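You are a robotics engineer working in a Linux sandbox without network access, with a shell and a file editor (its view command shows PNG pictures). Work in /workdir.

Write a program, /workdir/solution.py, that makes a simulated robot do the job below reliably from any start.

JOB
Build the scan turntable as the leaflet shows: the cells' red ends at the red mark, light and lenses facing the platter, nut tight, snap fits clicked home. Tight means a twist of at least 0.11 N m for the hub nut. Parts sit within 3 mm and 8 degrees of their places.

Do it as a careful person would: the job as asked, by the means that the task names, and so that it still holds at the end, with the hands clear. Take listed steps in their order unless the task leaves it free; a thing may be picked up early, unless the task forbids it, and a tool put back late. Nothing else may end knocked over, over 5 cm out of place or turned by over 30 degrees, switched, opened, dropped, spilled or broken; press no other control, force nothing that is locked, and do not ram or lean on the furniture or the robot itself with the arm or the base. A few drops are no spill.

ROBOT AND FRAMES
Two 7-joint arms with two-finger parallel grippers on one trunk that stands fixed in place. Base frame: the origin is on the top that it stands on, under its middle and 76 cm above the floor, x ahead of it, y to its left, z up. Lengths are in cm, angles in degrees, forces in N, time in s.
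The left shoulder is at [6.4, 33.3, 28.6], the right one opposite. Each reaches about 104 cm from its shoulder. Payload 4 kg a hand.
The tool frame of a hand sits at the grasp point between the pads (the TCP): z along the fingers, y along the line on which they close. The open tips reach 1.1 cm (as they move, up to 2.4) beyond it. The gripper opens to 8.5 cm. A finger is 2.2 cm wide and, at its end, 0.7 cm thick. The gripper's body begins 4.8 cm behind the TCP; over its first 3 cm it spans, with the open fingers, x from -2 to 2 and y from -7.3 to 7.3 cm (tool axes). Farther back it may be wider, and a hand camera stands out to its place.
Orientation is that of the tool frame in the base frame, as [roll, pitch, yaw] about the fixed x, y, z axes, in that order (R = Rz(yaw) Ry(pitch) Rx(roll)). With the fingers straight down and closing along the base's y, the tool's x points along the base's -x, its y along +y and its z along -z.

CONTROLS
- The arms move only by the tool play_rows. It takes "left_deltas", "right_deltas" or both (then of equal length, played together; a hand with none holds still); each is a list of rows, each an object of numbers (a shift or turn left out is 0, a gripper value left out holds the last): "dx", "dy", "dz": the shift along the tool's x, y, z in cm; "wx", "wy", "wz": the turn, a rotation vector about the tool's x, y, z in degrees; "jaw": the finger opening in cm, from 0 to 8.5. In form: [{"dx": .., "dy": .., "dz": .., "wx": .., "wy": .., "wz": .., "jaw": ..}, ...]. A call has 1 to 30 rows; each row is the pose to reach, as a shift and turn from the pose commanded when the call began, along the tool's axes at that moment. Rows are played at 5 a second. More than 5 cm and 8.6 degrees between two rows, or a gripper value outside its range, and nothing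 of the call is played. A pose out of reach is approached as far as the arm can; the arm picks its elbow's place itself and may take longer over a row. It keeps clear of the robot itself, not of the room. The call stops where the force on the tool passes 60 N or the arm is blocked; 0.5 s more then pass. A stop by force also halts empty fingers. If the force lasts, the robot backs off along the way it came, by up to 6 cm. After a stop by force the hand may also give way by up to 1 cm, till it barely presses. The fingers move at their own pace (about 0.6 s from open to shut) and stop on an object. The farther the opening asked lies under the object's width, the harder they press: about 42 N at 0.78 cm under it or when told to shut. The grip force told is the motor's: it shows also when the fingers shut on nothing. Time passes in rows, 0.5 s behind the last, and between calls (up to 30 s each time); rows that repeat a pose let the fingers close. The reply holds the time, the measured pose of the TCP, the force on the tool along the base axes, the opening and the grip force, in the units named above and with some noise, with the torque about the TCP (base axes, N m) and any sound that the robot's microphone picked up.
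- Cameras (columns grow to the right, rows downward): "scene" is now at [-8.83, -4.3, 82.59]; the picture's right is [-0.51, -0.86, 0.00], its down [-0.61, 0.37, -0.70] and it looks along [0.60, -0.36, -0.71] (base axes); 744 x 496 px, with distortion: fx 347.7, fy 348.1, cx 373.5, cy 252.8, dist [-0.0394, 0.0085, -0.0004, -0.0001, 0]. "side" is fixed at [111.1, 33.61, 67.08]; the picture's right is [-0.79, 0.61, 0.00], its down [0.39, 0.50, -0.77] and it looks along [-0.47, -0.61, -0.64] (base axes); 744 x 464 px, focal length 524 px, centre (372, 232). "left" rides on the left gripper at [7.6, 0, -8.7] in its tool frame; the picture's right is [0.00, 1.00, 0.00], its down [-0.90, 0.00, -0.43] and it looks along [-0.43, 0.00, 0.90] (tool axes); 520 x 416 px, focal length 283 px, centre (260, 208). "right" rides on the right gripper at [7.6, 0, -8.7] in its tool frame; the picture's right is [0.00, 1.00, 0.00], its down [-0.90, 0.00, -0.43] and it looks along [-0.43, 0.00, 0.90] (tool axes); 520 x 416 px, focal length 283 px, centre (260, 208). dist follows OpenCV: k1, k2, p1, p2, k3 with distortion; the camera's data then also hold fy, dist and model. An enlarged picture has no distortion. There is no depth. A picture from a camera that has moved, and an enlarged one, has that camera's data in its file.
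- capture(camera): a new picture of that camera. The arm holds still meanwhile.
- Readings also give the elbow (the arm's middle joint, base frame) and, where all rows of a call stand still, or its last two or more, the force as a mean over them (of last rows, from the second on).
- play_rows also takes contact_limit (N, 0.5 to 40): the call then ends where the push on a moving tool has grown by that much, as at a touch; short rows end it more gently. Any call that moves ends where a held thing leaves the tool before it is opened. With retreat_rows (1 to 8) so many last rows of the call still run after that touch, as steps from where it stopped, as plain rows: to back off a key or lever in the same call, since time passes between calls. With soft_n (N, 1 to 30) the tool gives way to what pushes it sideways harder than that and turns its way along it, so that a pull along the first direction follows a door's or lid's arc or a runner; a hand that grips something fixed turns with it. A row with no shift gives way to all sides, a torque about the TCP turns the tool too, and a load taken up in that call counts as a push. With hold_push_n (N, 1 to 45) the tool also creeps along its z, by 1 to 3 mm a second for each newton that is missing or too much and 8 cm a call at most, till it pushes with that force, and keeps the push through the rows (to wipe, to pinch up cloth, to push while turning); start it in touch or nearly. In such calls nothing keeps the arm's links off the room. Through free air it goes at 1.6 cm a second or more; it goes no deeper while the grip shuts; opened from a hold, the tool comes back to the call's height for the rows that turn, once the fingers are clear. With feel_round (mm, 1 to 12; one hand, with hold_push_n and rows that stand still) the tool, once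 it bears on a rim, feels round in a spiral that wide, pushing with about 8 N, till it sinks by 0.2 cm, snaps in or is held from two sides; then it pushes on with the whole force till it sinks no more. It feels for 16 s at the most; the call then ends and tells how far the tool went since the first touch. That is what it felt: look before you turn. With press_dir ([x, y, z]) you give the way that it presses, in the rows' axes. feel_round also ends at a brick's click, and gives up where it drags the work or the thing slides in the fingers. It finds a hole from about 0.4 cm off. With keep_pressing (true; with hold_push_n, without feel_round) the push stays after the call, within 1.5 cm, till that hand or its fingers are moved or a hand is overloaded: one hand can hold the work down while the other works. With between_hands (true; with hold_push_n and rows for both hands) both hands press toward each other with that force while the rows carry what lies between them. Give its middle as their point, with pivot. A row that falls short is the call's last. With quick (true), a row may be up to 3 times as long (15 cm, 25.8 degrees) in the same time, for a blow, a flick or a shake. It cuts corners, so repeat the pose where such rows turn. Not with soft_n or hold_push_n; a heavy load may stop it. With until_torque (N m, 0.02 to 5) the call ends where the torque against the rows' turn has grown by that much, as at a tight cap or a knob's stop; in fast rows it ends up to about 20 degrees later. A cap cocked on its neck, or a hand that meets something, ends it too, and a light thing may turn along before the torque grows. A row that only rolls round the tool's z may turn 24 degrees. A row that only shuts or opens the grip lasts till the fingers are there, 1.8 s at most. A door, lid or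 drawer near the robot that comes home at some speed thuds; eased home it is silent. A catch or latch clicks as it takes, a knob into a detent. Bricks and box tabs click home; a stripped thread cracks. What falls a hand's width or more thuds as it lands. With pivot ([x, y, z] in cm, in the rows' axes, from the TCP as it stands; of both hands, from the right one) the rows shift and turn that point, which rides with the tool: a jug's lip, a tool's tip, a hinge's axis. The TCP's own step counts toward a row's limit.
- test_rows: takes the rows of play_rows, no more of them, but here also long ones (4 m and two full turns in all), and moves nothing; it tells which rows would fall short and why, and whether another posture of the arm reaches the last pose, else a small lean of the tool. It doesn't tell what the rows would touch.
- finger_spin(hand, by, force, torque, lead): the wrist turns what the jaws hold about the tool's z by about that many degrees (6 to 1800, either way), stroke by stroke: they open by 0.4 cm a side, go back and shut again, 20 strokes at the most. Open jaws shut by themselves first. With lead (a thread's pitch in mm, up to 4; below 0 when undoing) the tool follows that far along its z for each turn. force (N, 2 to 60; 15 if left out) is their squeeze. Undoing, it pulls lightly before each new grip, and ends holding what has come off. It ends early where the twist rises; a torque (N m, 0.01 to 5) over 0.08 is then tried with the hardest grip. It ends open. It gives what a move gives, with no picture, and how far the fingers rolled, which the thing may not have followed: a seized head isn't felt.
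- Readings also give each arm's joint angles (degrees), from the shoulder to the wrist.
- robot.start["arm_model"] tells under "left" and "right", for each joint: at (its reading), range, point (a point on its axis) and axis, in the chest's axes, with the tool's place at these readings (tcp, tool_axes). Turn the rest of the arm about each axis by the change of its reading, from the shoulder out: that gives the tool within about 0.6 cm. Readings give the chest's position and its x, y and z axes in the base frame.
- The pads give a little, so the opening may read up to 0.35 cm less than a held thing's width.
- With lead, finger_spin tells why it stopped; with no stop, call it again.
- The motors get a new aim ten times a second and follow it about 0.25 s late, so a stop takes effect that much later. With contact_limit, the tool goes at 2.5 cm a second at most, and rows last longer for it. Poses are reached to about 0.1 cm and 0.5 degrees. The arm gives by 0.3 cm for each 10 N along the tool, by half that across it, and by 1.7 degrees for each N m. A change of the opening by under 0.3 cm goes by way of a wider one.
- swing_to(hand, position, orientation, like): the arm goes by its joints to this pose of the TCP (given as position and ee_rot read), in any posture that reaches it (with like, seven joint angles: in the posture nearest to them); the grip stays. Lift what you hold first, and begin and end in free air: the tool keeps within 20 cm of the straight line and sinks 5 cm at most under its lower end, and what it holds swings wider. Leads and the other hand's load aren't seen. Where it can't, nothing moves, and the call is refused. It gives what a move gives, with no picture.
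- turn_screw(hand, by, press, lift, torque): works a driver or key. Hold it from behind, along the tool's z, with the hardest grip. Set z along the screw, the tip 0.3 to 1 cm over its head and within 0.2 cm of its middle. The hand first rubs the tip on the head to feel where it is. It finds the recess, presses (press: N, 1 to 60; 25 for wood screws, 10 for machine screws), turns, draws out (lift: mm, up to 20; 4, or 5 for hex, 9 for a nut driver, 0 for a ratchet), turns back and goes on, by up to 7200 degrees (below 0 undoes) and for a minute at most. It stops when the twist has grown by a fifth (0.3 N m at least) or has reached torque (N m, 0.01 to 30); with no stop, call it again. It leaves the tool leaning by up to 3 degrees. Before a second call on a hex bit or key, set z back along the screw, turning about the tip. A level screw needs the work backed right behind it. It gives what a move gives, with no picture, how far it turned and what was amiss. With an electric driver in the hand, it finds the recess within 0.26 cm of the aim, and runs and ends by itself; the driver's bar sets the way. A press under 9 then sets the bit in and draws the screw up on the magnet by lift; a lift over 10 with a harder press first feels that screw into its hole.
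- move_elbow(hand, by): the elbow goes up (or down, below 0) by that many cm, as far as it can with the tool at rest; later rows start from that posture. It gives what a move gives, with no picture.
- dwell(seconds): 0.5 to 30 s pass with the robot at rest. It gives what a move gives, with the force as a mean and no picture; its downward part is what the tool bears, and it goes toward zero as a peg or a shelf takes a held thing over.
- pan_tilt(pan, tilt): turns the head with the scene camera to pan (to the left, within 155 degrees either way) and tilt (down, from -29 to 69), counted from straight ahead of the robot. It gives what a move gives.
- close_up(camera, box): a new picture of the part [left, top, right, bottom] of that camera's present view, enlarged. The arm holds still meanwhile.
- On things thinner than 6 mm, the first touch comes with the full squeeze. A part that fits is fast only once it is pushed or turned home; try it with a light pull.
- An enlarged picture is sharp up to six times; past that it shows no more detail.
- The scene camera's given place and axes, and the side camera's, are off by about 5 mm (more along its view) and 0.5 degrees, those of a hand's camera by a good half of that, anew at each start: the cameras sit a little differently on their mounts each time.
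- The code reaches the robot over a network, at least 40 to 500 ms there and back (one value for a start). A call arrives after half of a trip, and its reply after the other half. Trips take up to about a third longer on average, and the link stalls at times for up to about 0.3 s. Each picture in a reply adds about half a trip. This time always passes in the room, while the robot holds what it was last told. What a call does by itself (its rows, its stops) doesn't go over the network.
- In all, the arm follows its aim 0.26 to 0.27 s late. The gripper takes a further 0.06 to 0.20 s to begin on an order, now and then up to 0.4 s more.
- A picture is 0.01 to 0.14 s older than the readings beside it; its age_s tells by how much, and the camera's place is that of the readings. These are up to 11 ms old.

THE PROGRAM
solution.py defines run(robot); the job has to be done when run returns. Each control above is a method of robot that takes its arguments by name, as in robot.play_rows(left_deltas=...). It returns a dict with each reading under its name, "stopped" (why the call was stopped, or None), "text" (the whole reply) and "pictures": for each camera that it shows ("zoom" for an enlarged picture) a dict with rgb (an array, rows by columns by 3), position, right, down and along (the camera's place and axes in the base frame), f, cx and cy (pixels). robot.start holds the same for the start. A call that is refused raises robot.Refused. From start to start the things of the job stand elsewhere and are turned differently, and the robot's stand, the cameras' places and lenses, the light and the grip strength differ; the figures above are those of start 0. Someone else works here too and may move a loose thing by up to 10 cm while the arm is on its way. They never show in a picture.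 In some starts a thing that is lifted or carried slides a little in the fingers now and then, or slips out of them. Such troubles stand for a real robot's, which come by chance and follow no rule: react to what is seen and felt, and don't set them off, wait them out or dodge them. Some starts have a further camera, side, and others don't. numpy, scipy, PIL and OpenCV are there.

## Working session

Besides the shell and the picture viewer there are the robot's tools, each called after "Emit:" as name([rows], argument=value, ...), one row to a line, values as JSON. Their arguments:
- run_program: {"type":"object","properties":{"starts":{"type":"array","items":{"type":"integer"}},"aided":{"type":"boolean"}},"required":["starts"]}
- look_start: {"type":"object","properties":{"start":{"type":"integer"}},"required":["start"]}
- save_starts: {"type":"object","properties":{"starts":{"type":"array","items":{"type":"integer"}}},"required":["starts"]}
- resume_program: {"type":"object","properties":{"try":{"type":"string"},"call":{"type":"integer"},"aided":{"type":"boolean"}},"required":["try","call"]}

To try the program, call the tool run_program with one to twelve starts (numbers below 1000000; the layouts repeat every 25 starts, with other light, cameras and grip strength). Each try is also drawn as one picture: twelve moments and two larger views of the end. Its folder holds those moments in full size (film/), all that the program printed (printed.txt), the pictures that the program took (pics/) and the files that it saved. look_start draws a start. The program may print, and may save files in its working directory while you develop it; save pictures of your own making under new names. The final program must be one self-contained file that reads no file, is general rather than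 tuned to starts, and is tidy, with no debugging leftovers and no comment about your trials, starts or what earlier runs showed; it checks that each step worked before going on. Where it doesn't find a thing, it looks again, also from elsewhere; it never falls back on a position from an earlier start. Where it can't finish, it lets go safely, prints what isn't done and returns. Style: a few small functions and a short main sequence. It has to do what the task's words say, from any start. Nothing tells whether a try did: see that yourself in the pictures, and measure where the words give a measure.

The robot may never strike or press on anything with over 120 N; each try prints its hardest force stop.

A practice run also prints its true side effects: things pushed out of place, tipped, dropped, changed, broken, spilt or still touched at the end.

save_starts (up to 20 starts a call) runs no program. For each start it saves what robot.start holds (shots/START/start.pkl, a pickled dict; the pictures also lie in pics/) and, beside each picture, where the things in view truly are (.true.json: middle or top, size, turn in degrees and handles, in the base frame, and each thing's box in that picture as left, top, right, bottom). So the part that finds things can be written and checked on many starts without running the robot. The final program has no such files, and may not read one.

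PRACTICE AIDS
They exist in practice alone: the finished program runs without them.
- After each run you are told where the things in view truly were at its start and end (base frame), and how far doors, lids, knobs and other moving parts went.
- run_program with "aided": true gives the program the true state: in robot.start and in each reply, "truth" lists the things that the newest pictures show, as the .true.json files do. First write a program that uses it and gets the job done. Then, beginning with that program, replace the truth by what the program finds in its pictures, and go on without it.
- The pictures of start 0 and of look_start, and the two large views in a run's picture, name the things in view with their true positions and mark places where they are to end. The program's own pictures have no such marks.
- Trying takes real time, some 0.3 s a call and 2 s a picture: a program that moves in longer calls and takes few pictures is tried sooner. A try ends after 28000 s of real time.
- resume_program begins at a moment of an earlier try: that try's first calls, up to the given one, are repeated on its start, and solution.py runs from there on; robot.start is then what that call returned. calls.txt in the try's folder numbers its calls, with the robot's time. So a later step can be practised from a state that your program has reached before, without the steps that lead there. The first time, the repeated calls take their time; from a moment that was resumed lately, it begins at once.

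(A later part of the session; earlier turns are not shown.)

```bash
cd /workdir && cat src/c_vision.py
```

```text
# ---------------------------------------------------------------- seeing

MOUNT = pose((7.6, 0, -8.7), (0, -25.5, 0)) @ spin(90)
BINS = 8

# For each colour: its hue (log red/green, log blue/green), the spread of both, and the span of
# its brightness beside that of the picture's light places.
COLOURS = {'red': ((0.95, -0.27), (0.25, 0.25), (0, 9)),
           'green': ((-0.62, -0.38), (0.22, 0.22), (0, 9)),
           'blue': ((-0.22, 0.26), (0.14, 0.14), (0, 9)),
           'yellow': ((0.18, -1.0), (0.12, 0.45), (0, 9)),
           'wood': ((0.35, -0.68), (0.12, 0.24), (0, 9)),
           'mat': ((-0.03, -0.02), (0.13, 0.16), (0, 9)),
           'pale': ((0.02, -0.03), (0.1, 0.15), (0.6, 9)),
           'grey': ((0.02, 0), (0.1, 0.15), (0.2, 9)),
           'black': ((0.02, 0), (0.15, 0.2), (0, 0.62)),
           'metal': ((0.12, -0.2), (0.2, 0.4), (0, 9)),
           'hole': ((0, 0), (9, 9), (0, 9))}


def tip(opening):
    """How far the finger tips reach beyond the tool's centre."""
    return np.interp(opening, (0, 1.5, 2.5, 4, 6, 8.5), (2.39, 2.43, 2.4, 2.23, 1.88, 1.08))


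@functools.lru_cache(None)
def fingers(opening):
    """The fingers as they stand in the camera's way, in the tool's frame."""
    end, pad = tip(opening) + 0.1, opening / 2
    finger = [box(2.3, (pad - 0.08, pad + 0.8), (end - 4, end), 'black'),
              box(2.4, (pad - 0.08, pad + 1.5), (end - 5.5, end - 1.9), 'black'),
              Solid(rectangle(3.9, (0.5, 6.2), -7), rectangle(3.9, (pad, pad + 2), end - 5), 'black')]
    return Kind('fingers', Model(finger + moved(finger, spin(180)), 3), 'black', 2)


def hue(rgb):
    light = np.log(np.asarray(rgb, np.float32) + 6)
    return light[..., ::2] - light[..., 1:2]


class Camera:
    """A hand camera: its place on the tool, and how it shows a neutral grey."""

    def __init__(self):
        self.mount, self.cast = MOUNT, np.zeros(2, np.float32)


class View:
    """A picture, with the pose of the tool that took it."""

    def __init__(self, picture, camera, tool, opening):
        self.rgb, self.focal = picture['rgb'], picture['f']
        self.centre = np.array([picture['cx'], picture['cy']]) - 0.5
        self.size = np.array(self.rgb.shape[1::-1])
        self.camera, self.tool = camera, tool
        self.fingers = Thing(fingers(round(opening, 1)), tool)
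        self.level = float(np.percentile(self.rgb[::8, ::8].mean(2), 85))

    @property
    def pose(self):
        return self.tool @ self.camera.mount

    @property
    def eye(self):
        return self.pose[:3, 3]

    def project(self, points):
        q = apply(inv(self.pose), points)
        return q[..., :2] / np.maximum(q[..., 2:], 0.1) * self.focal + self.centre

    def inside(self, pixels):
        return ((pixels > 2) & (pixels < self.size - 3)).all(-1)

    def scale(self, point):
        """Pixels to the cm at that point."""
        return self.focal / max(apply(inv(self.pose), point)[2], 1)

    def ground(self, pixels, height):
        """Where the rays through these pixels come down to that height."""
        rays = np.insert((pixels - self.centre) / self.focal, 2, 1, -1) @ self.pose[:3, :3].T
        return self.eye + rays * (height - self.eye[2]) / np.minimum(rays[..., 2:], -0.05)

    def shows(self, points, others=()):
        """Which points lie in the picture, behind neither the fingers nor other things."""
        shown = self.inside(self.project(points))
        for thing in (self.fingers, *others):
            model, rays = thing.kind.model, unit(points - self.eye)
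            near = shown & (norm(np.cross(thing.middle - self.eye, rays)) < model.radius)
            if near.any():
                back = inv(thing.pose)
                shown[near] = ~model.hides(apply(back, points[near]), apply(back, self.eye))
        return shown

    def covered(self, things, margin):
        """The mask of the pixels that these things or the fingers cover."""
        mask = np.zeros(self.rgb.shape[:2], np.uint8)
        for thing in (self.fingers, *things):
            model, rim = thing.kind.model, 1 + int(2 * margin * min(self.scale(thing.middle), 50))
            corners = apply(thing.pose, model.corners)
            ahead, pixels = (corners - self.eye) @ self.pose[:3, 2] > 0.1, self.project(corners)
            if self.inside(pixels).any() or ahead.all() and self.inside(pixels.mean(0)):
                for i in np.split(np.arange(len(corners)), model.first_corner[1:]):
                    outline = cv2.convexHull(np.int32(pixels[i].clip(-9000, 9000)))
                    cv2.fillConvexPoly(mask, outline, 1)
                    cv2.polylines(mask, [outline], True, 1, rim)
        return mask

    def open_at(self, pixels, things, margin=0.3):
        """Which of these pixels lie in the picture, and not on the fingers or these things."""
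        return self.inside(pixels) & (sample(self.covered(things, margin), pixels) == 0)

    def likeness(self, rgb, colour):
        """From 0 to 1, how well these pixel values fit that colour."""
        middle, spread, (low, high) = np.float32(COLOURS[colour])
        off = (hue(rgb) - self.camera.cast - middle) / spread
        light = np.asarray(rgb, np.float32).mean(-1) / self.level
        return (np.exp(-(off ** 2).sum(-1) / 4)
                * np.clip(1 + 5 * np.minimum(light - low, high - light), 0, 1))


def sample(image, pixels):
    flat = pixels.reshape(-1, pixels.shape[-2], 2).astype(np.float32)
    found = cv2.remap(image, flat, None, cv2.INTER_LINEAR, borderMode=cv2.BORDER_REPLICATE)
    return found.reshape(pixels.shape[:-1] + image.shape[2:])


def contours(rgb):
    """For each pixel, how surely an edge runs there, and twice the angle across it."""
    light = np.log(np.asarray(rgb, np.float32) + 25)
    x, y = (cv2.Sobel(light, -1, *order, scale=0.125) for order in ((1, 0), (0, 1)))
    cos, sin = (x * x - y * y).mean(2), (2 * x * y).mean(2)
    strength = np.hypot(cos, sin)
    return strength / (strength + 0.03 ** 2), np.arctan2(sin, cos)


class Patch:
    """A square of a view round a point, at a set scale, as maps to match a model against."""

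    def __init__(self, view, model, point, half, scale, others):
        self.view, self.model, self.zoom = view, model, scale / view.scale(point)
        self.corner = view.project(point) - half * scale / self.zoom
        steps = np.arange(int(2 * half * scale)) / self.zoom
        pixels = np.dstack(np.meshgrid(steps, steps)) + self.corner
        rgb = sample(cv2.GaussianBlur(view.rgb, (0, 0), max(0.6, 0.6 / self.zoom)), pixels)
        blind = ~view.open_at(pixels, others, 0)
        sure, across = contours(rgb)
        facing = [sure * np.maximum(np.cos(across - 2 * np.pi * k / BINS), 0) ** 2
                  for k in range(BINS)]
        edges = [cv2.GaussianBlur(cv2.dilate(f, np.ones((3, 3))), (0, 0), 0.8) for f in facing]
        self.edges = np.where(blind, 0.25, edges - 0.3 * cv2.blur(sure, (7, 7)))
        self.colours = np.where(blind, 0.6, [view.likeness(rgb, name) for name in model.palette])

    def place(self, points):
        return (self.view.project(points) - self.corner) * self.zoom

    def scores(self, T, reach):
        """How well the model fits, from the pose T shifted by up to so many pixels each way."""
        model, eye = self.model, apply(inv(T), self.view.eye)
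        edge, face = model.edges_seen(eye, 80), model.surface_seen(eye, 30)
        at = self.place(apply(T, model.points[edge]))
        along = self.place(apply(T, model.points[edge] + 0.05 * model.along[edge])) - at
        bins = np.round(np.arctan2(along[:, 0], -along[:, 1]) / np.pi * BINS).astype(int) % BINS
        colour = slid(self.colours, model.colours[face], self.place(apply(T, model.surface[face])),
                      np.ones(len(face)), reach)
        return (0.2 + 0.8 * colour) * slid(self.edges, bins, at, model.length[edge] * norm(along),
                                           reach)


def slid(maps, layers, places, weights, reach):
    """The weighted mean of the maps at these places, for each shift of them all within reach."""
    windows = sliding_window_view(maps, (2 * reach + 1,) * 2, axis=(1, 2))
    u, v = np.clip(np.round(places).astype(int) - reach, 0, windows.shape[1] - 1).T
    return np.tensordot(np.float32(weights / max(weights.sum(), 1e-9)), windows[layers, v, u], 1)


@functools.lru_cache(None)
def turns_of(kind, ways=1, lean=0):
    """Orientations that cover a kind's first ways of lying, leaning by up to so many degrees."""
    step, rests = 18 if lean else 12, kind.rests[:ways]
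    leans = [np.eye(4)] + [spin(a) @ pitch(tilt) @ spin(-a) for tilt in range(18, lean + 1, 18)
                           for a in np.arange(0, 360, 20 / np.sin(np.radians(min(tilt, 170))))]
    turns = np.array([tilt @ spin(a) @ rest for tilt in leans for rest in rests
                      for a in range(0, 360, step)])
    marks = np.c_[turns[:, :3, 2], turns[:, :3, 0] * (kind.folds < ROUND)]
    twin, keep = marks * [1, 1, 1, *[1 - 2 * (kind.folds == 2)] * 3], np.ones(len(turns), bool)
    for i in range(len(turns)):
        if keep[i]:
            alike = np.minimum(norm(marks[i + 1:] - marks[i]), norm(twin[i + 1:] - marks[i]))
            keep[i + 1:] &= alike > np.radians(0.8 * step)
    return turns[keep]


def search(views, kind, turns, point, reach, heights, others=(), count=3):
    """The best few poses within reach of a point, with the lowest corner at one of the heights."""
    model = kind.model
    scale, level = min(28 / model.radius, 12), np.mean(heights)
    half = 1.3 * (model.radius + 1.4 * reach + np.ptp(heights) / 2) + 3 / scale
    steps = np.arange(-int(reach * scale), int(reach * scale) + 1) / scale
    shifts = np.stack(np.meshgrid(steps, steps, heights - level), -1).reshape(-1, 3)
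    patches = [Patch(view, model, point, half, scale, others) for view in views]
    moves = [np.round(p.place(point + shifts) - p.place(point)).astype(int) for p in patches]
    reaches = [min(abs(move).max(), int(half * scale) - 2) for move in moves]
    cells = [np.clip(move + far, 0, 2 * far) @ [1, 2 * far + 1] for move, far in zip(moves, reaches)]
    found = []
    for turn in turns:
        low = apply(turn, model.points)[:, 2].min() - apply(turn, model.middle)[2]
        T = placed(turn, [*point[:2], level - low]) @ shift(*-model.middle)
        total = sum(patch.scores(T, far).ravel()[cell]
                    for patch, far, cell in zip(patches, reaches, cells)) / len(views)
        found.append(Thing(kind, pose(shifts[total.argmax()]) @ T, total.max()))
    distinct = []
    for thing in sorted(found, key=lambda thing: -thing.score):
        if len(distinct) < count and all(misfit(thing, other.pose)[1] > 25 for other in distinct):
            distinct.append(thing)
    return distinct


def likenesses(kind, T):
    """All the poses in which a part looks as it does in T; a round one has its y level first."""
    if kind.folds == ROUND:
        T = T @ spin(np.degrees(np.arctan2(T[2, 1], T[2, 0])))
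    return np.array([T @ spin(360 * k / kind.folds) for k in range(kind.folds)])


def upset(kind, T):
    """By how many degrees a part in the pose T is tipped from the way it sits in the build."""
    return abs(angle(T[:3, 2], UP) - angle(kind.rests[0][:3, 2], UP))


def mistakes(thing):
    """The orientations that a thing's own may easily have been taken for."""
    turns = (0,) if thing.kind.folds == ROUND else (0, 90, 180, 270)
    return [thing.pose @ pitch(flip) @ spin(turn) for flip in (0, 180) for turn in turns]


def misfit(thing, T):
    """How far, in cm and degrees, a thing is from the pose T, its symmetry allowed for."""
    kind, step = thing.kind, inv(T) @ thing.pose
    if kind.folds == ROUND:
        turn = angle(step[:3, 2], UP)
        turn = min(turn, 180 - turn) if kind is ROLLER else turn
    else:
        turn = min(norm(rotvec(step @ spin(180 * k))) for k in range(kind.folds))
    return norm(thing.middle - apply(T, kind.model.middle)), turn


def match(view, thing, reach, others):
    """For the edge points in view: where they are, the direction across the edge, how far
    that way the picture shows an edge, how clearly, and the length that each stands for."""
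    model, T = thing.kind.model, thing.pose
    i = model.edges_seen(apply(inv(T), view.eye), 600)
    i = i[view.shows(apply(T, model.points[i]), others)]
    points = apply(T, model.points[i])
    if not len(i):
        return points, points, *np.zeros((3, 0))
    at, scale = view.project(points), view.scale(points.mean(0))
    along = view.project(apply(T, model.points[i] + 0.02 * model.along[i])) - at
    length, along = model.length[i] * np.minimum(norm(along) / (0.02 * scale), 1), unit(along)
    across = np.c_[-along[:, 1], along[:, 0]]
    grain = max(1, view.focal / 700)
    wide = max(1.5 * grain, reach * scale)
    steps = np.arange(-int(3 * wide / grain) - 3, int(3 * wide / grain) + 4) * grain / 2
    smooth = cv2.GaussianBlur(view.rgb.astype(np.float32), (0, 0), 0.8 * grain)
    profile = np.log(25 + sum(sample(smooth, (at + k * grain * along)[:, None]
                                     + steps[:, None] * across[:, None]) for k in (-2, 0, 2)) / 3)
    slope = norm(np.gradient(profile, axis=1)) * 2 / np.sqrt(3)
    inner = slope[:, 1:-1]
    peaks = (inner >= slope[:, :-2]) & (inner > slope[:, 2:])
    j = np.argmax(peaks * np.sqrt(inner) * np.exp(-(steps[1:-1] / wide) ** 2 / 2), 1) + 1
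    a, b, c = (slope[np.arange(len(j)), j + k] for k in (-1, 0, 1))
    off = steps[j] + np.clip((a - c) / np.minimum(a - 2 * b + c, -1e-9), -1, 1) * grain / 4
    normals = np.c_[across, -(across * (at - view.centre)).sum(1) / view.focal]
    depth = apply(inv(view.pose), points)[:, 2]
    return (points, normals @ view.pose[:3, :3].T, off * depth / view.focal,
            b * b / (b * b + 0.02 ** 2), length)


FREE = (1, 1, 1, 20, 20, 20)
LEVEL = (1, 1, 1, 0.01, 0.01, 5)
CLOSE_FIT = (0.4, 0.3, 0.2, 0.15, 0.1, 0.07, 0.05, 0.05)


def fit(views, thing, reaches, others=(), leeway=FREE, axes=np.eye(4), camera=None):
    """The thing, moved until its edges lie on those of the pictures. The leeway is how far it
    may plausibly shift and turn along the given axes. A given camera's mount is fitted too."""
    frame, moved_by = placed(axes, thing.middle), np.zeros(12)
    leeway = np.r_[leeway, [0.3] * 3 + [0.5] * 3 if camera else [1e-4] * 6]
    first, mount = inv(frame) @ thing.pose, camera and camera.mount
    thing = Thing(thing.kind, thing.pose)
    for reach in reaches:
        normal, right = np.diag(leeway ** -2.0), -moved_by / leeway ** 2
        for view in views:
            points, across, off, clear, length = match(view, thing, reach, others)
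            rows = [np.c_[across @ F[:3, :3], np.radians(np.cross(points - F[:3, 3], across))
                          @ F[:3, :3]] for F in (frame, view.pose)]
            rows = np.c_[rows[0], -rows[1]]
            weights = clear * length / (1 + (2 * off / reach) ** 2) / 0.03 ** 2
            normal, right = normal + rows.T * weights @ rows, right + rows.T * weights @ off
        moved_by += np.linalg.solve(normal, right)
        thing.pose = frame @ pose(moved_by[:3], moved_by[3:6]) @ first
        if camera:
            camera.mount = mount @ pose(moved_by[6:9], moved_by[9:])
    thing.score = np.mean([agreement(view, thing, others) for view in views])
    return thing


def levelled(thing):
    """The thing, tipped the least way that lets it stand or lie level."""
    axes = likenesses(thing.kind, thing.pose)[0, :3, :3].T
    upmost = max([*axes, *-axes], key=lambda axis: axis[2])
    return Thing(thing.kind, pose(thing.middle, swing(upmost, UP)) @ pose(-thing.middle) @ thing.pose)


def fit_resting(views, guess, others):
    """The best fit from a guess; a level one unless the pictures clearly speak against it."""
    free = fit(views, guess, CLOSE_FIT, others)
    level = fit(views, levelled(free), CLOSE_FIT[2:], others, LEVEL)
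    best = level if level.score > free.score - 0.02 else free
    if best.kind is BUSH and upset(BUSH, best.pose) > 90:
        best.pose = best.pose @ shift(z=1) @ pitch(180)
    return best


def agreement(view, thing, others=()):
    """From 0 to 1, how well a picture bears out the thing's edges and colours."""
    model, near = thing.kind.model, max(0.06, 1.2 / view.scale(thing.middle))
    _, _, off, clear, length = match(view, thing, near, others)
    face = model.surface_seen(apply(inv(thing.pose), view.eye), 100)
    face = face[view.shows(apply(thing.pose, model.surface[face]), others)]
    if length.sum() < 1 or not len(face):
        return 0
    rgb = sample(view.rgb, view.project(apply(thing.pose, model.surface[face])))
    colour = np.choose(model.colours[face], [view.likeness(rgb, c) for c in model.palette]).mean()
    return np.average(clear * np.exp(-(off / near) ** 2 / 2), weights=length) * (0.2 + 0.8 * colour)


def colour_cast(views, base):
    """The hue in which the views show the plate of the base, which is a neutral grey."""
    plate = apply(base.pose, [(x, y, 0) for x in range(-9, 11) for y in (-6, 6)])
    return np.median(np.vstack([hue(sample(view.rgb, view.project(plate)))[view.shows(plate)]
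                                for view in views]), axis=0)


def spots(view, kind, height, others, most):
    """The points at that height under which the picture has outlines and the kind's colour."""
    size = np.sort(np.ptp(kind.model.cloud, axis=0))[1] * view.scale(view.ground(view.size / 2, 0))
    rgb = cv2.GaussianBlur(view.rgb, (0, 0), 1)[::2, ::2]
    free = 1 - view.covered(others, 0.3)[::2, ::2]
    sure, across = contours(rgb)
    layers = sure, sure * np.cos(across), sure * np.sin(across), view.likeness(rgb, kind.colour)
    total, cos, sin, colour = (ndimage.gaussian_filter(ndimage.uniform_filter(
        layer * free, int(0.6 * size)), size / 12) for layer in layers)
    hope = np.sqrt(np.maximum(total - np.hypot(cos, sin), 0)) * colour * free
    v, u = np.nonzero((hope == ndimage.maximum_filter(hope, int(size / 3) + 3)) & (hope > 0.025))
    best = np.argsort(-hope[v, u])[:most]
    return view.ground(2.0 * np.c_[u[best], v[best]], height)
```

```bash
cd /workdir && cat src/d_bench.py src/e_arm.py
```

```text
# ---------------------------------------------------------------- the bench

GRID = 0.125
BENCH_CORNER, BENCH_CELLS = np.array([-72.0, -40.0]), (720, 1152)


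def grown(grid, cm):
    size = 2 * int(round(cm / GRID)) + 1
    shape = cv2.MORPH_ELLIPSE if cm < 1.5 else cv2.MORPH_RECT
    return cv2.dilate(grid, cv2.getStructuringElement(shape, (size, size)))


def opened(mask, cm):
    return grown(1 - grown(np.uint8(~mask), cm / 2), cm / 2) > 0


def depth_in(mask):
    """For each cell of the mask, the distance to its border."""
    return cv2.distanceTransform(np.uint8(mask), cv2.DIST_L2, 3) * GRID


def squared(mask):
    """The upright rectangle that most of the mask's border runs along."""
    lines = [mask.any(1), mask.any(0)]
    rows, columns = (slice(int(np.median(m.argmax(0))), len(m) - int(np.median(m[::-1].argmax(0))))
                     for m in (mask[:, lines[1]], mask[lines[0]].T))
    result = np.zeros_like(mask)
    result[rows, columns] = True
    return result


class Bench:
    """Maps of the bench round the base: where the mat lies, and where unknown things stand."""

    def __init__(self, base, views, pillars):
        self.frame, self.pillars = placed(base.pose, base.pose[:3, 3] * [1, 1, 0]), pillars
        self.mat_top = base.cloud[:, 2].min()
        seen, wood = np.zeros((2, *BENCH_CELLS), np.uint8)
        for view in views:
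            window, pixels, rgb = self.plan_view(view)
            shown = view.open_at(pixels, [])
            seen[window] |= shown
            wood[window] |= shown & (view.likeness(rgb, 'wood') > 0.6)
        self.table = np.zeros(BENCH_CELLS, np.uint8)
        cv2.fillConvexPoly(self.table, cv2.convexHull(cv2.findNonZero(
            np.uint8(opened(wood > 0, 0.7)))), 1)
        patches = ndimage.label(opened((self.table & seen) > wood, 9))[0]
        self.mat = squared(patches == patches[self.cells(base.middle)])
        self.clutter, self.seen = np.zeros((2, *BENCH_CELLS), bool)
        self.note(views, [base])

    def cells(self, points):
        """The rows and columns of the maps that lie under these points."""
        at = np.round((apply(inv(self.frame), points)[..., :2] - BENCH_CORNER) / GRID).astype(int)
        return at[..., 1].clip(0, BENCH_CELLS[0] - 1), at[..., 0].clip(0, BENCH_CELLS[1] - 1)

    def places(self, rows, columns):
        x, y = BENCH_CORNER
        return apply(self.frame, np.stack([x + GRID * columns, y + GRID * rows,
                                           self.mat_top + 0 * rows], -1))

    def floor(self, point):
        return self.mat_top * self.mat[self.cells(point)]

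    def plan_view(self, view):
        """The window of the maps that a view takes in, the pixels of its cells, their colours."""
        corners = view.ground(view.size * [[0, 0], [0, 1], [1, 0], [1, 1]], self.mat_top)
        window = tuple(slice(i.min(), i.max() + 1) for i in self.cells(corners))
        pixels = view.project(self.places(*np.mgrid[window]))
        blur = max(0.8, 0.06 * view.scale(corners.mean(0)))
        return window, pixels, sample(cv2.GaussianBlur(view.rgb, (0, 0), blur), pixels)

    def note(self, views, things):
        """Maps anew what these views show: clutter stands where none of them shows bare ground."""
        framed, seen, bare = np.zeros((3, *BENCH_CELLS), bool)
        on_mat, on_table = depth_in(~self.mat) < 0.8, depth_in(self.mat) < 0.8
        for view in views:
            window, pixels, rgb = self.plan_view(view)
            shown = view.open_at(pixels, things)
            framed[window] |= view.inside(pixels)
            seen[window] |= shown
            bare[window] |= shown & (on_mat[window] & (view.likeness(rgb, 'mat') > 0.5)
                                     | on_table[window] & (view.likeness(rgb, 'wood') > 0.5))
        odd = seen & ~bare & (self.table > 0)
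        odd = np.where(on_table, opened(odd, 1.2), opened(odd, 0.25))
        taken = functools.reduce(self.stamp, things, np.zeros(BENCH_CELLS, np.float32))
        self.clutter[seen], self.seen = odd[seen], self.seen | seen
        self.clutter[(grown(taken, 0.25) > 0) | (grown(taken, 2) > 0) & framed & ~seen] = False

    def stamp(self, heights, thing):
        """Raises a height map by the solids of a thing."""
        for solid in thing.kind.model.solids:
            corners = apply(thing.pose, np.vstack([solid.lower, solid.upper]))
            rows, columns = self.cells(corners)
            window = heights[rows.min():rows.max() + 1, columns.min():columns.max() + 1]
            outline = cv2.convexHull(np.int32(np.c_[columns - columns.min(), rows - rows.min()]))
            np.maximum(window, cv2.fillConvexPoly(np.zeros_like(window), outline,
                                                  corners[:, 2].max()), out=window)
        return heights

    def bulky(self):
        """The mask of the clutter that is too long to be a part."""
        labels = ndimage.label(self.clutter)[0]
        sizes = [max(s.stop - s.start for s in box) for box in ndimage.find_objects(labels)]
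        return np.array([0, *sizes])[labels] * GRID > 20

    def clutter_heights(self):
        """Unknown things are taken to be about as high as they are wide."""
        high = grown(np.minimum(1 + 2 * depth_in(self.clutter), 28), 4)
        return np.float32(self.mat_top * self.mat + high * self.clutter)

    def terrain(self, things, least=0):
        heights = functools.reduce(self.stamp, (*things, *self.pillars), self.clutter_heights())
        return Terrain(self, heights, least)


class Terrain:
    """The height of everything on the bench, with a narrow and a wide margin round it."""

    def __init__(self, bench, heights, least):
        self.bench, self.narrow = bench, grown(heights, 0.125)
        self.wide = np.maximum(grown(heights, 1.25), least)

    def above(self, points, wide=True):
        """By how much the lowest of these points clears what is under it."""
        heights = self.wide if wide else self.narrow
        return (points[..., 2] - heights[self.bench.cells(points)]).min(-1)

    def height(self, point):
        return self.wide[self.bench.cells(point)]

    def free_places(self, room):
        """Places on the mat or the table with so much bare room round them."""
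        bench = self.bench
        bare = bench.seen & (self.narrow < bench.mat_top + 0.1)
        free = np.maximum(depth_in(bare & bench.mat), depth_in(bare & ~bench.mat & bench.table) - 1)
        places = bench.places(*(16 * i for i in np.nonzero(free[::16, ::16] > room)))
        return np.c_[places[:, :2], bench.floor(places)]


def shares(views, thing, others):
    """How much of the thing each view shows."""
    return np.array([view.shows(thing.cloud[::9], others).mean() for view in views])


def sunk(thing, others):
    """Whether much of a thing lies within one of the others."""
    return any(other.kind.model.holds(apply(inv(other.pose), thing.cloud[::9]), 0.1).mean() > 0.5
               for other in others)


def apart(views, thing, others):
    """Whether a thing stands clear of the others, and is not just a second reading of one."""
    points, below = thing.cloud[::9], thing.middle - 100 * UP
    stacked = any(other.kind.model.hides(*(apply(inv(other.pose), p) for p in (points, below)))
                  .mean() > 0.35 for other in others)
    return not stacked and (shares(views, thing, others) >= 0.6 * shares(views, thing, []) - 0.1).all()


def sightings(views, bench, kind, known, thorough):
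    """Poses in which a part of this kind may be at rest on the bench, the likeliest first."""
    lean = 36 if kind.model.radius < 2 else 18 if len(kind.rests) == 1 else 0
    turns = turns_of(kind, len(kind.rests), lean) if thorough else turns_of(kind)
    on_table, bulky, found, things = grown(bench.table, 0.5), bench.bulky(), [], []
    for view in views:
        for point in spots(view, kind, bench.mat_top + kind.model.middle[2], known, 6):
            if on_table[bench.cells(point)]:
                found += search([view], kind, turns, point, 1.2 + 0.5 * kind.model.radius,
                                [bench.floor(point)], known, count=2)
    for thing in sorted(found, key=lambda thing: -thing.score)[:12]:
        shown = shares(views, thing, known)
        if shown.sum() > 0.7:
            thing = fit(list(itertools.compress(views, shown > 0.5 * shown.max())), thing,
                        (0.4, 0.3, 0.2, 0.15, 0.1), known, (1, 1, 0.3, 4, 4, 10))
            cell = bench.cells(thing.middle)
            thing.score *= (on_table[cell] * (1 - 0.4 * bulky[cell])
                            * (1 - 0.15 * (upset(kind, thing.pose) > 60)))
            things.append(thing)
    return sorted(things, key=lambda thing: -thing.score)


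def identify(views, bench, wanted, known):
    """Finds the wanted kinds of part on the bench, the large and plain ones first."""
    things, wanted, doubtful = [], list(wanted), []

    def adopt(candidates, least):
        for thing in sorted(candidates, key=lambda thing: -thing.score):
            if thing.kind in wanted and thing.score > least and apart(views, thing, things):
                wanted.remove(thing.kind)
                things.append(thing)

    for thorough in (False, True):
        for kind in sorted(dict.fromkeys(wanted), key=lambda kind: -kind.model.radius):
            candidates = sightings(views, bench, kind, known + things, thorough)
            adopt(candidates, 0.6)
            doubtful += candidates
    adopt(doubtful, 0.3)
    return things
# ---------------------------------------------------------------- the arm

UPPER_ARM, FOREARM, HAND = 42.1, 31.4, 31.0
NEAREST, FARTHEST = 26.5, 72.3
WIDE_OPEN = 8.5


class Arm:
    """One arm. Rows count from the pose last commanded, which is kept track of as the aim."""

    def __init__(self, robot, side):
        self.robot, self.side, self.sign = robot, side, 1 if side == 'right' else -1
        self.shoulder = np.add(robot.start['chest position'], (6, -33 * self.sign, 0))
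        self.camera, self.heard = Camera(), []
        self.read(robot.start)
        self.aim = self.pose

    def read(self, reply):
        self.pose = pose(reply[self.side + '_position'])
        self.pose[:3, :3] = Rotation.from_euler('xyz', reply[self.side + '_ee_rot'], True).as_matrix()
        self.opening = reply[self.side + '_gripper_width']
        self.angles = np.array(reply[self.side + '_joint angles'])
        self.force = np.array(reply.get(self.side + '_mean force', reply[self.side + '_force']))

    def call(self, control, **arguments):
        try:
            reply = getattr(self.robot, control)(**arguments)
        except self.robot.Refused as refusal:
            raise Setback(f'{control} was refused: {refusal}') from None
        self.heard += re.findall(r'\b(snap|pop)', ' '.join(re.findall('heard.*', reply['text'])))
        if self.side + '_position' in reply:
            self.read(reply)
        return reply

    def act(self, control, **arguments):
        """A control that moves this hand in its own way."""
        reply = self.call(control, hand=self.side, **arguments)
        self.aim = self.pose
        return reply

    # -- postures, with the elbow up

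    def joints(self, T):
        """For one pose or many: the wrist's distance from the shoulder, and the joint angles."""
        x, y, height = np.moveaxis(T[..., :3, 3] - HAND * T[..., :3, 2] - self.shoulder, -1, 0)
        out, heading = np.hypot(x, y), np.arctan2(y, x)
        far = np.hypot(out, height)
        bend = np.arccos(np.clip((far ** 2 - UPPER_ARM ** 2 - FOREARM ** 2)
                                 / (2 * UPPER_ARM * FOREARM), -1, 1))
        lean = np.arctan2(out, height) - np.arctan2(FOREARM * np.sin(bend),
                                                    UPPER_ARM + FOREARM * np.cos(bend))
        forearm = Rotation.from_euler('ZY', np.stack([heading, lean + bend], -1)).as_matrix()
        R = np.swapaxes(forearm, -1, -2) @ T[..., :3, :3]
        return far, np.degrees([self.sign * heading, lean, 0 * lean, bend,
                                -self.sign * np.arctan2(R[..., 1, 2], R[..., 0, 2]),
                                np.arccos(np.clip(R[..., 2, 2], -1, 1)),
                                -self.sign * np.arctan2(-R[..., 2, 1], R[..., 2, 0])])

    def strain(self, T):
        """How awkward these poses are for the arm; infinite for those out of its reach."""
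        far, (_, lean, _, _, twist, flex, roll) = self.joints(T)
        easy = ((NEAREST < far) & (far < FARTHEST) & (lean > -25) & (10 < flex) & (flex < 112)
                & (abs(twist) < 95) & (abs(roll) < 160))
        return np.where(easy, 0.03 * abs(roll) + 0.3 * np.maximum(abs(roll) - 135, 0)
                        + 4 * np.maximum(abs(far - 49.5) - 21, 0), np.inf)

    def posture(self, T):
        """A pose as the wrist's reach, heading and height, and the tool's lean and roll."""
        x, y, height = T[:3, 3] - HAND * T[:3, 2] - self.shoulder
        heading = np.degrees(np.arctan2(y, x))
        tool = spin(-heading) @ T
        lean = swing(-UP, tool[:3, 2])
        upright = pose(turn=-lean) @ tool
        roll = np.degrees(np.arctan2(-upright[0, 1], upright[1, 1]))
        likely = 180 + self.sign * self.joints(T)[1][6]
        return np.array([np.hypot(x, y), heading, height, *lean[:2],
                         likely + (roll - likely + 180) % 360 - 180])

    def pose_of(self, posture, lift=0):
        out, heading, height, *lean, roll = posture
        height += lift
        out = min(out, np.sqrt(max((FARTHEST + 0.4) ** 2 - height ** 2, 1)))
        return (pose(self.shoulder) @ spin(heading) @ pose((out, 0, height), (*lean, 0))
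                @ spin(roll) @ DOWN @ shift(z=HAND))

    # -- moves

    def play(self, poses, jaw=None, **options):
        """Goes through these poses; returns why it stopped early, or None."""
        for first in range(0, len(poses), 30):
            start, batch = self.aim, poses[first:first + 30]
            steps = [inv(start) @ T for T in batch]
            rows = [dict(zip(('dx', 'dy', 'dz', 'wx', 'wy', 'wz'),
                             map(float, (*step[:3, 3], *rotvec(step)))),
                         **({} if jaw is None else {'jaw': float(jaw)})) for step in steps]
            stopped = self.call('play_rows', **{self.side + '_deltas': rows}, **options)['stopped']
            if 'hold_push_n' in options:
                self.aim = shift(z=self.pose[2, 3] - start[2, 3]) @ start
            elif stopped or norm((self.pose - batch[-1])[:3, 3]) > 0.6:
                way = [between(A, B, share / 10) for A, B in zip([start] + batch, batch)
                       for share in range(11)]
                nearest = min(way, key=lambda T: norm((T - self.pose)[:3, 3]))
                self.aim = nearest if norm((nearest - self.pose)[:3, 3]) < 0.25 else self.pose
            else:
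                trust = 0.6 if norm(steps[-1][:3, 3]) > 8 else 0.2
                self.aim = between(batch[-1], self.pose, trust * (norm(self.force) < 2.5))
            if stopped and 'left the tool' in stopped:
                raise Setback('it slipped out of the fingers')
            if stopped:
                return stopped
        return None

    def line(self, T, step=2.0, **options):
        return self.play(straight(self.aim, T, step), **options)

    def settle(self, T):
        """Goes to a pose near by, and corrects if the tool is not truly there."""
        self.line(T, 1)
        for _ in range(3):
            if norm((self.pose - T)[:2, 3]) > 0.11:
                self.play([T])

    def jaws(self, opening):
        self.play([self.aim] * 2, jaw=opening)

    def push(self, force, **options):
        """Presses straight down."""
        self.play([self.aim] * 5, hold_push_n=force, press_dir=list(-self.aim[2, :3]), **options)

    def swing_to(self, T):
        turn = Rotation.from_matrix(T[:3, :3]).as_euler('xyz', True)
        self.act('swing_to', position=T[:3, 3].tolist(), orientation=turn.tolist(),
                 like=self.joints(T)[1].tolist())

    def travel(self, goal, terrain, load=None, jaw=None):
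        """Goes round the shoulder to the goal, as low as the terrain lets the hand and its load."""
        points = hand(*[round(self.opening, 1)] * 2 if load else (0, WIDE_OPEN)).cloud
        if load:
            points = np.vstack([points, apply(inv(self.pose), load.cloud[::3])])
        start, end = self.posture(self.aim), self.posture(goal)
        way = end - start
        tilt = norm(way[3:5])
        length = norm(way[[0, 2]]) + np.radians(abs(way[1]) * (end[0] + 20) + tilt * HAND)
        count = int(max(length / (2.5 if load else 3.5), (abs(way[1] + way[5]) + tilt) / 7.5)) + 1
        postures = np.linspace(start, end, count + 1)
        lifts = [max(0, 1.5 - terrain.above(apply(self.pose_of(p), points))) for p in postures]
        lifts = ndimage.maximum_filter(lifts, 3)
        lifts = np.minimum(np.maximum.accumulate(lifts), np.maximum.accumulate(lifts[::-1])[::-1])
        route = [self.pose_of(posture, lift) for posture, lift in zip(postures, lifts)]
        rise = straight(self.aim, route[0], 1.2 if load else 3) + route[:1]
        across = [T for a, b in zip(route, route[1:]) for T in straight(a, b, 4.8)]
        if self.play(rise + across + route[-1:] + straight(route[-1], goal, 2), jaw=jaw):
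            raise Setback('the arm was stopped on its way')
        if abs(self.angles[2]) > 25:
            self.act('move_elbow', by=25)
            self.line(goal)

    def picture(self, point=None, radius=0):
        """A view of what lies within the radius round a point, or of all that the camera sees."""
        whole = View(self.robot.start['pictures'][self.side], self.camera, self.pose, self.opening)
        box = np.r_[0, 0, whole.size]
        if point is not None:
            half = np.round(np.clip(radius * whole.scale(point), 36, 200) / 4) * np.array([5, 4])
            middle = np.clip(np.round(whole.project(point)), half, whole.size - half)
            box = np.r_[middle - half, middle + half]
        reply = self.call('close_up', camera=self.side, box=[int(edge) for edge in box])
        return View(reply['pictures']['zoom'], self.camera, self.pose, self.opening)
```

```bash
cd /workdir && cat src/f_plan.py
```

```text
# ---------------------------------------------------------------- choosing a grip

STEEPEST = 63


class Hand:
    """The room that the hand takes while its fingers go from an opening to a width."""

    def __init__(self, width, opening):
        end, inner, outer = tip(width), width / 2 + 0.1, opening / 2
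        finger = [box(2.2, (inner, outer + 0.7), (end - 1.9, end), 'black'),
                  box(2.3, (inner, outer + 1.35), (end - 3.3, end - 1.9), 'black')]
        link = Solid(rectangle(4.4, (inner, 7.6), -4.8),
                     rectangle(3, (inner, outer + 2.2), end - 3.3), 'black')
        self.fingers = Model(finger + moved(finger, spin(180)), 0.3)
        self.links = Model([link, link.moved(spin(180)), box(4.4, 8, (-5, end - 4.4), 'black')], 0.5)
        self.body = Model([box(4, 14.6, (-8, -4.8), 'black'), box((0, 10.5), 10, (-13, -6.8), 'black'),
                           cylinder(9.4, (-36, -7.5), 'black', corners=8)], 1.3)
        self.cloud = np.vstack([self.fingers.cloud[::6], self.links.cloud[::4], self.body.cloud])

    def clears(self, T, terrain):
        return (terrain.above(apply(T, self.fingers.cloud), wide=False) > 0.12
                and terrain.above(apply(T, self.links.cloud), wide=False) > 0.3
                and terrain.above(apply(T, self.body.cloud)) > 1)

    def spares(self, points):
        """Whether these points, in the tool's frame, all lie outside the hand."""
        return not any(model.holds(points).any() for model in (self.fingers, self.links, self.body))


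hand = functools.lru_cache(None)(Hand)


@dataclass
class Grip:
    tool: np.ndarray            # in the frame of the part
    hold: Hold
    opening: float
    cost: float

    @property
    def hand(self):
        return hand(self.hold.width, self.opening)


@functools.lru_cache(None)
def grips_of(kind):
    """The ways to take a part, from all round each of its holds; the surest first."""
    grips = []
    for hold, flip, lean, aside, shallow, tight in itertools.product(
            kind.holds, (0, 180)[:1 + kind.folds % 2], range(-180, 180, 10), (0, -0.5, 0.5),
            (0, 0.5, 1), (0, 1)):
        depth = np.interp(shallow, (0, 1), hold.depth[::-1])
        tool = (pose(hold.point) @ spin(hold.turn + flip) @ pitch(lean) @ DOWN
                @ shift(aside, 0, depth - tip(hold.width)))
        grips.append(Grip(tool, hold, hold.width + (0.7 if tight else 1.3),
                          12 * shallow + 18 * shallow ** 2 + 24 * abs(aside) + 14 * tight))
    return sorted(grips, key=lambda grip: grip.cost)


def tilts(tools):
    return angle(tools[..., :3, 2], -UP)


def options(arm, poses, grips, steepest):
    """For each grip and each pose of the part, what it costs to hold it so."""
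    tools = (poses @ np.array([grip.tool for grip in grips])[:, None]).reshape(-1, 4, 4)
    costs = np.where(tilts(tools) < steepest, tilts(tools), np.inf)
    i = np.isfinite(costs)
    if i.any():
        costs[i] += (arm.strain(tools[i]) + arm.strain(shift(z=2) @ tools[i])) / 2
    return costs.reshape(len(grips), -1)


@dataclass
class Plan:
    grip: Grip
    start: np.ndarray
    goal: np.ndarray


def easiest(terrain, grip, poses, costs):
    """The number of the cheapest pose in which the hand has room."""
    return next((k for k in np.argsort(costs) if costs[k] < np.inf
                 and grip.hand.clears(poses[k] @ grip.tool, terrain)), None)


def plan_move(arm, terrain, kind, starts, goals, steepest=STEEPEST):
    """The easiest grip that takes a part from one of the starts to one of the goals."""
    grips = grips_of(kind)
    taking = options(arm, starts, grips, STEEPEST)
    leaving = 1.5 * options(arm, goals, grips, steepest)
    levers = [norm((starts[0, :3, :3] @ (grip.hold.point - kind.model.middle))[:2]) for grip in grips]
    own = np.array([grip.cost for grip in grips]) + 4 * np.array(levers)
    least, best, plan = own + taking.min(1) + leaving.min(1), np.inf, None
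    for i in np.argsort(least):
        if least[i] >= best:
            break
        grip = grips[i]
        if grip.hand.spares(apply(inv(grip.tool), kind.model.cloud[::2])):
            start = easiest(terrain, grip, starts, taking[i])
            goal = None if start is None else easiest(terrain, grip, goals, leaving[i])
            if goal is not None and own[i] + taking[i, start] + leaving[i, goal] < best:
                best = own[i] + taking[i, start] + leaving[i, goal]
                plan = Plan(grip, starts[start], goals[goal])
    return plan


def resting_places(arm, terrain, part, rests):
    """Lots of poses in which a part can be laid down within easy reach, the roomiest first."""
    model = part.kind.model
    for rest, room in itertools.product(rests, (4, 2, 1)):
        lying = apply(rest, model.cloud - model.middle)
        places = terrain.free_places(norm(lying[:, :2]).max() + room)
        away = norm((places - part.middle)[:, :2])
        effort = (away + 40 * (away < 3) + 15 * (places[:, 2] < 0.1)
                  + 8 * np.maximum(abs(norm((places - arm.shoulder)[:, :2]) - 48) - 14, 0))
        if len(places):
            yield np.array([pose(place - lying[:, 2].min() * UP) @ spin(turn) @ rest @ spin(flip)
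                            @ shift(*-model.middle) for place in places[np.argsort(effort)[:12:4]]
                            for turn in range(0, 360, 15)
                            for flip in (0, 180)[:min(part.kind.folds, 2)]])


def plan_respite(arm, terrain, part):
    """A move to a free place, where the part lies more as it will be needed."""
    kind = part.kind
    better = [kind.rests[0]] + [rest for rest in TUMBLED
                                if 45 < upset(kind, rest) < upset(kind, part.pose) - 45]
    same = [placed(levelled(part).pose, (0, 0, 0))]
    for skews, rests in itertools.product(((0,), (15, -15), (30, -30)), (better, same)):
        starts = np.vstack([likenesses(kind, pose(part.middle, (0, 0, skew))
                                       @ pose(-part.middle) @ part.pose) for skew in skews])
        for goals in resting_places(arm, terrain, part, rests):
            if plan := plan_move(arm, terrain, kind, starts, goals):
                return plan
    return None


def plan_lay_down(arm, terrain, part, plan):
    """A free place for the part in the fingers; failing that, the place that it came from."""
    for goals in resting_places(arm, terrain, part, part.kind.rests[:1]):
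        k = easiest(terrain, plan.grip, goals, options(arm, goals, [plan.grip], STEEPEST)[0])
        if k is not None:
            return goals[k]
    return plan.start


def plan_touch(arm, terrain, point, width, opening, leans=(0,)):
    """A pose that puts the finger tips on a point from above."""
    tools = np.array([pose(point) @ spin(turn) @ pitch(lean) @ DOWN @ shift(z=-tip(width))
                      for turn in range(0, 360, 15) for lean in leans])
    costs = tilts(tools) + arm.strain(tools)
    for i in np.argsort(costs):
        if costs[i] < np.inf and hand(width, opening).clears(shift(z=0.3) @ tools[i], terrain):
            return tools[i]
    raise Setback('there is no room for the hand')


@functools.lru_cache(None)
def outlooks(turn_step):
    """Camera poses all round a point, which they show in the part of the picture without fingers."""
    return np.array([spin(heading) @ pitch(tilt) @ spin(turn - heading) @ DOWN
                     for tilt in range(0, 61, 10) for heading in range(0, 360, 20 if tilt else 360)
                     for turn in range(0, 360, turn_step)])


def plan_look(arm, terrain, point, distance, tilt, earlier=(), turn_step=30, roll=None):
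    """A pose of the tool from which the camera sees a point, at about that tilt from above and
    from another side than the earlier views; with about that roll of the wrist, if one is given."""
    cameras = placed(terrain.bench.frame, point) @ outlooks(turn_step) @ shift(z=-distance)
    tools = cameras @ pose(turn=(-15, 0, 0)) @ inv(arm.camera.mount)
    rolls = arm.joints(tools)[1][6]
    costs = (arm.strain(tools) + abs(tilts(cameras) - tilt) + 0.15 * tilts(tools)
             + (0.06 * abs(rolls - arm.angles[6]) if roll is None else 0.5 * abs(rolls - roll)))
    for view in earlier:
        costs += np.maximum(50 - angle(cameras[:, :3, 2], point - view.eye), 0)
    for i in np.argsort(costs):
        sight = point + np.linspace(4, distance, 30)[:, None] * -cameras[i, :3, 2]
        if (costs[i] < np.inf and terrain.above(apply(tools[i], hand(0, WIDE_OPEN).cloud)) > 2.5
                and terrain.above(sight, wide=False) > -0.5):
            return tools[i]
    raise Setback('there is no way to see the place')
```

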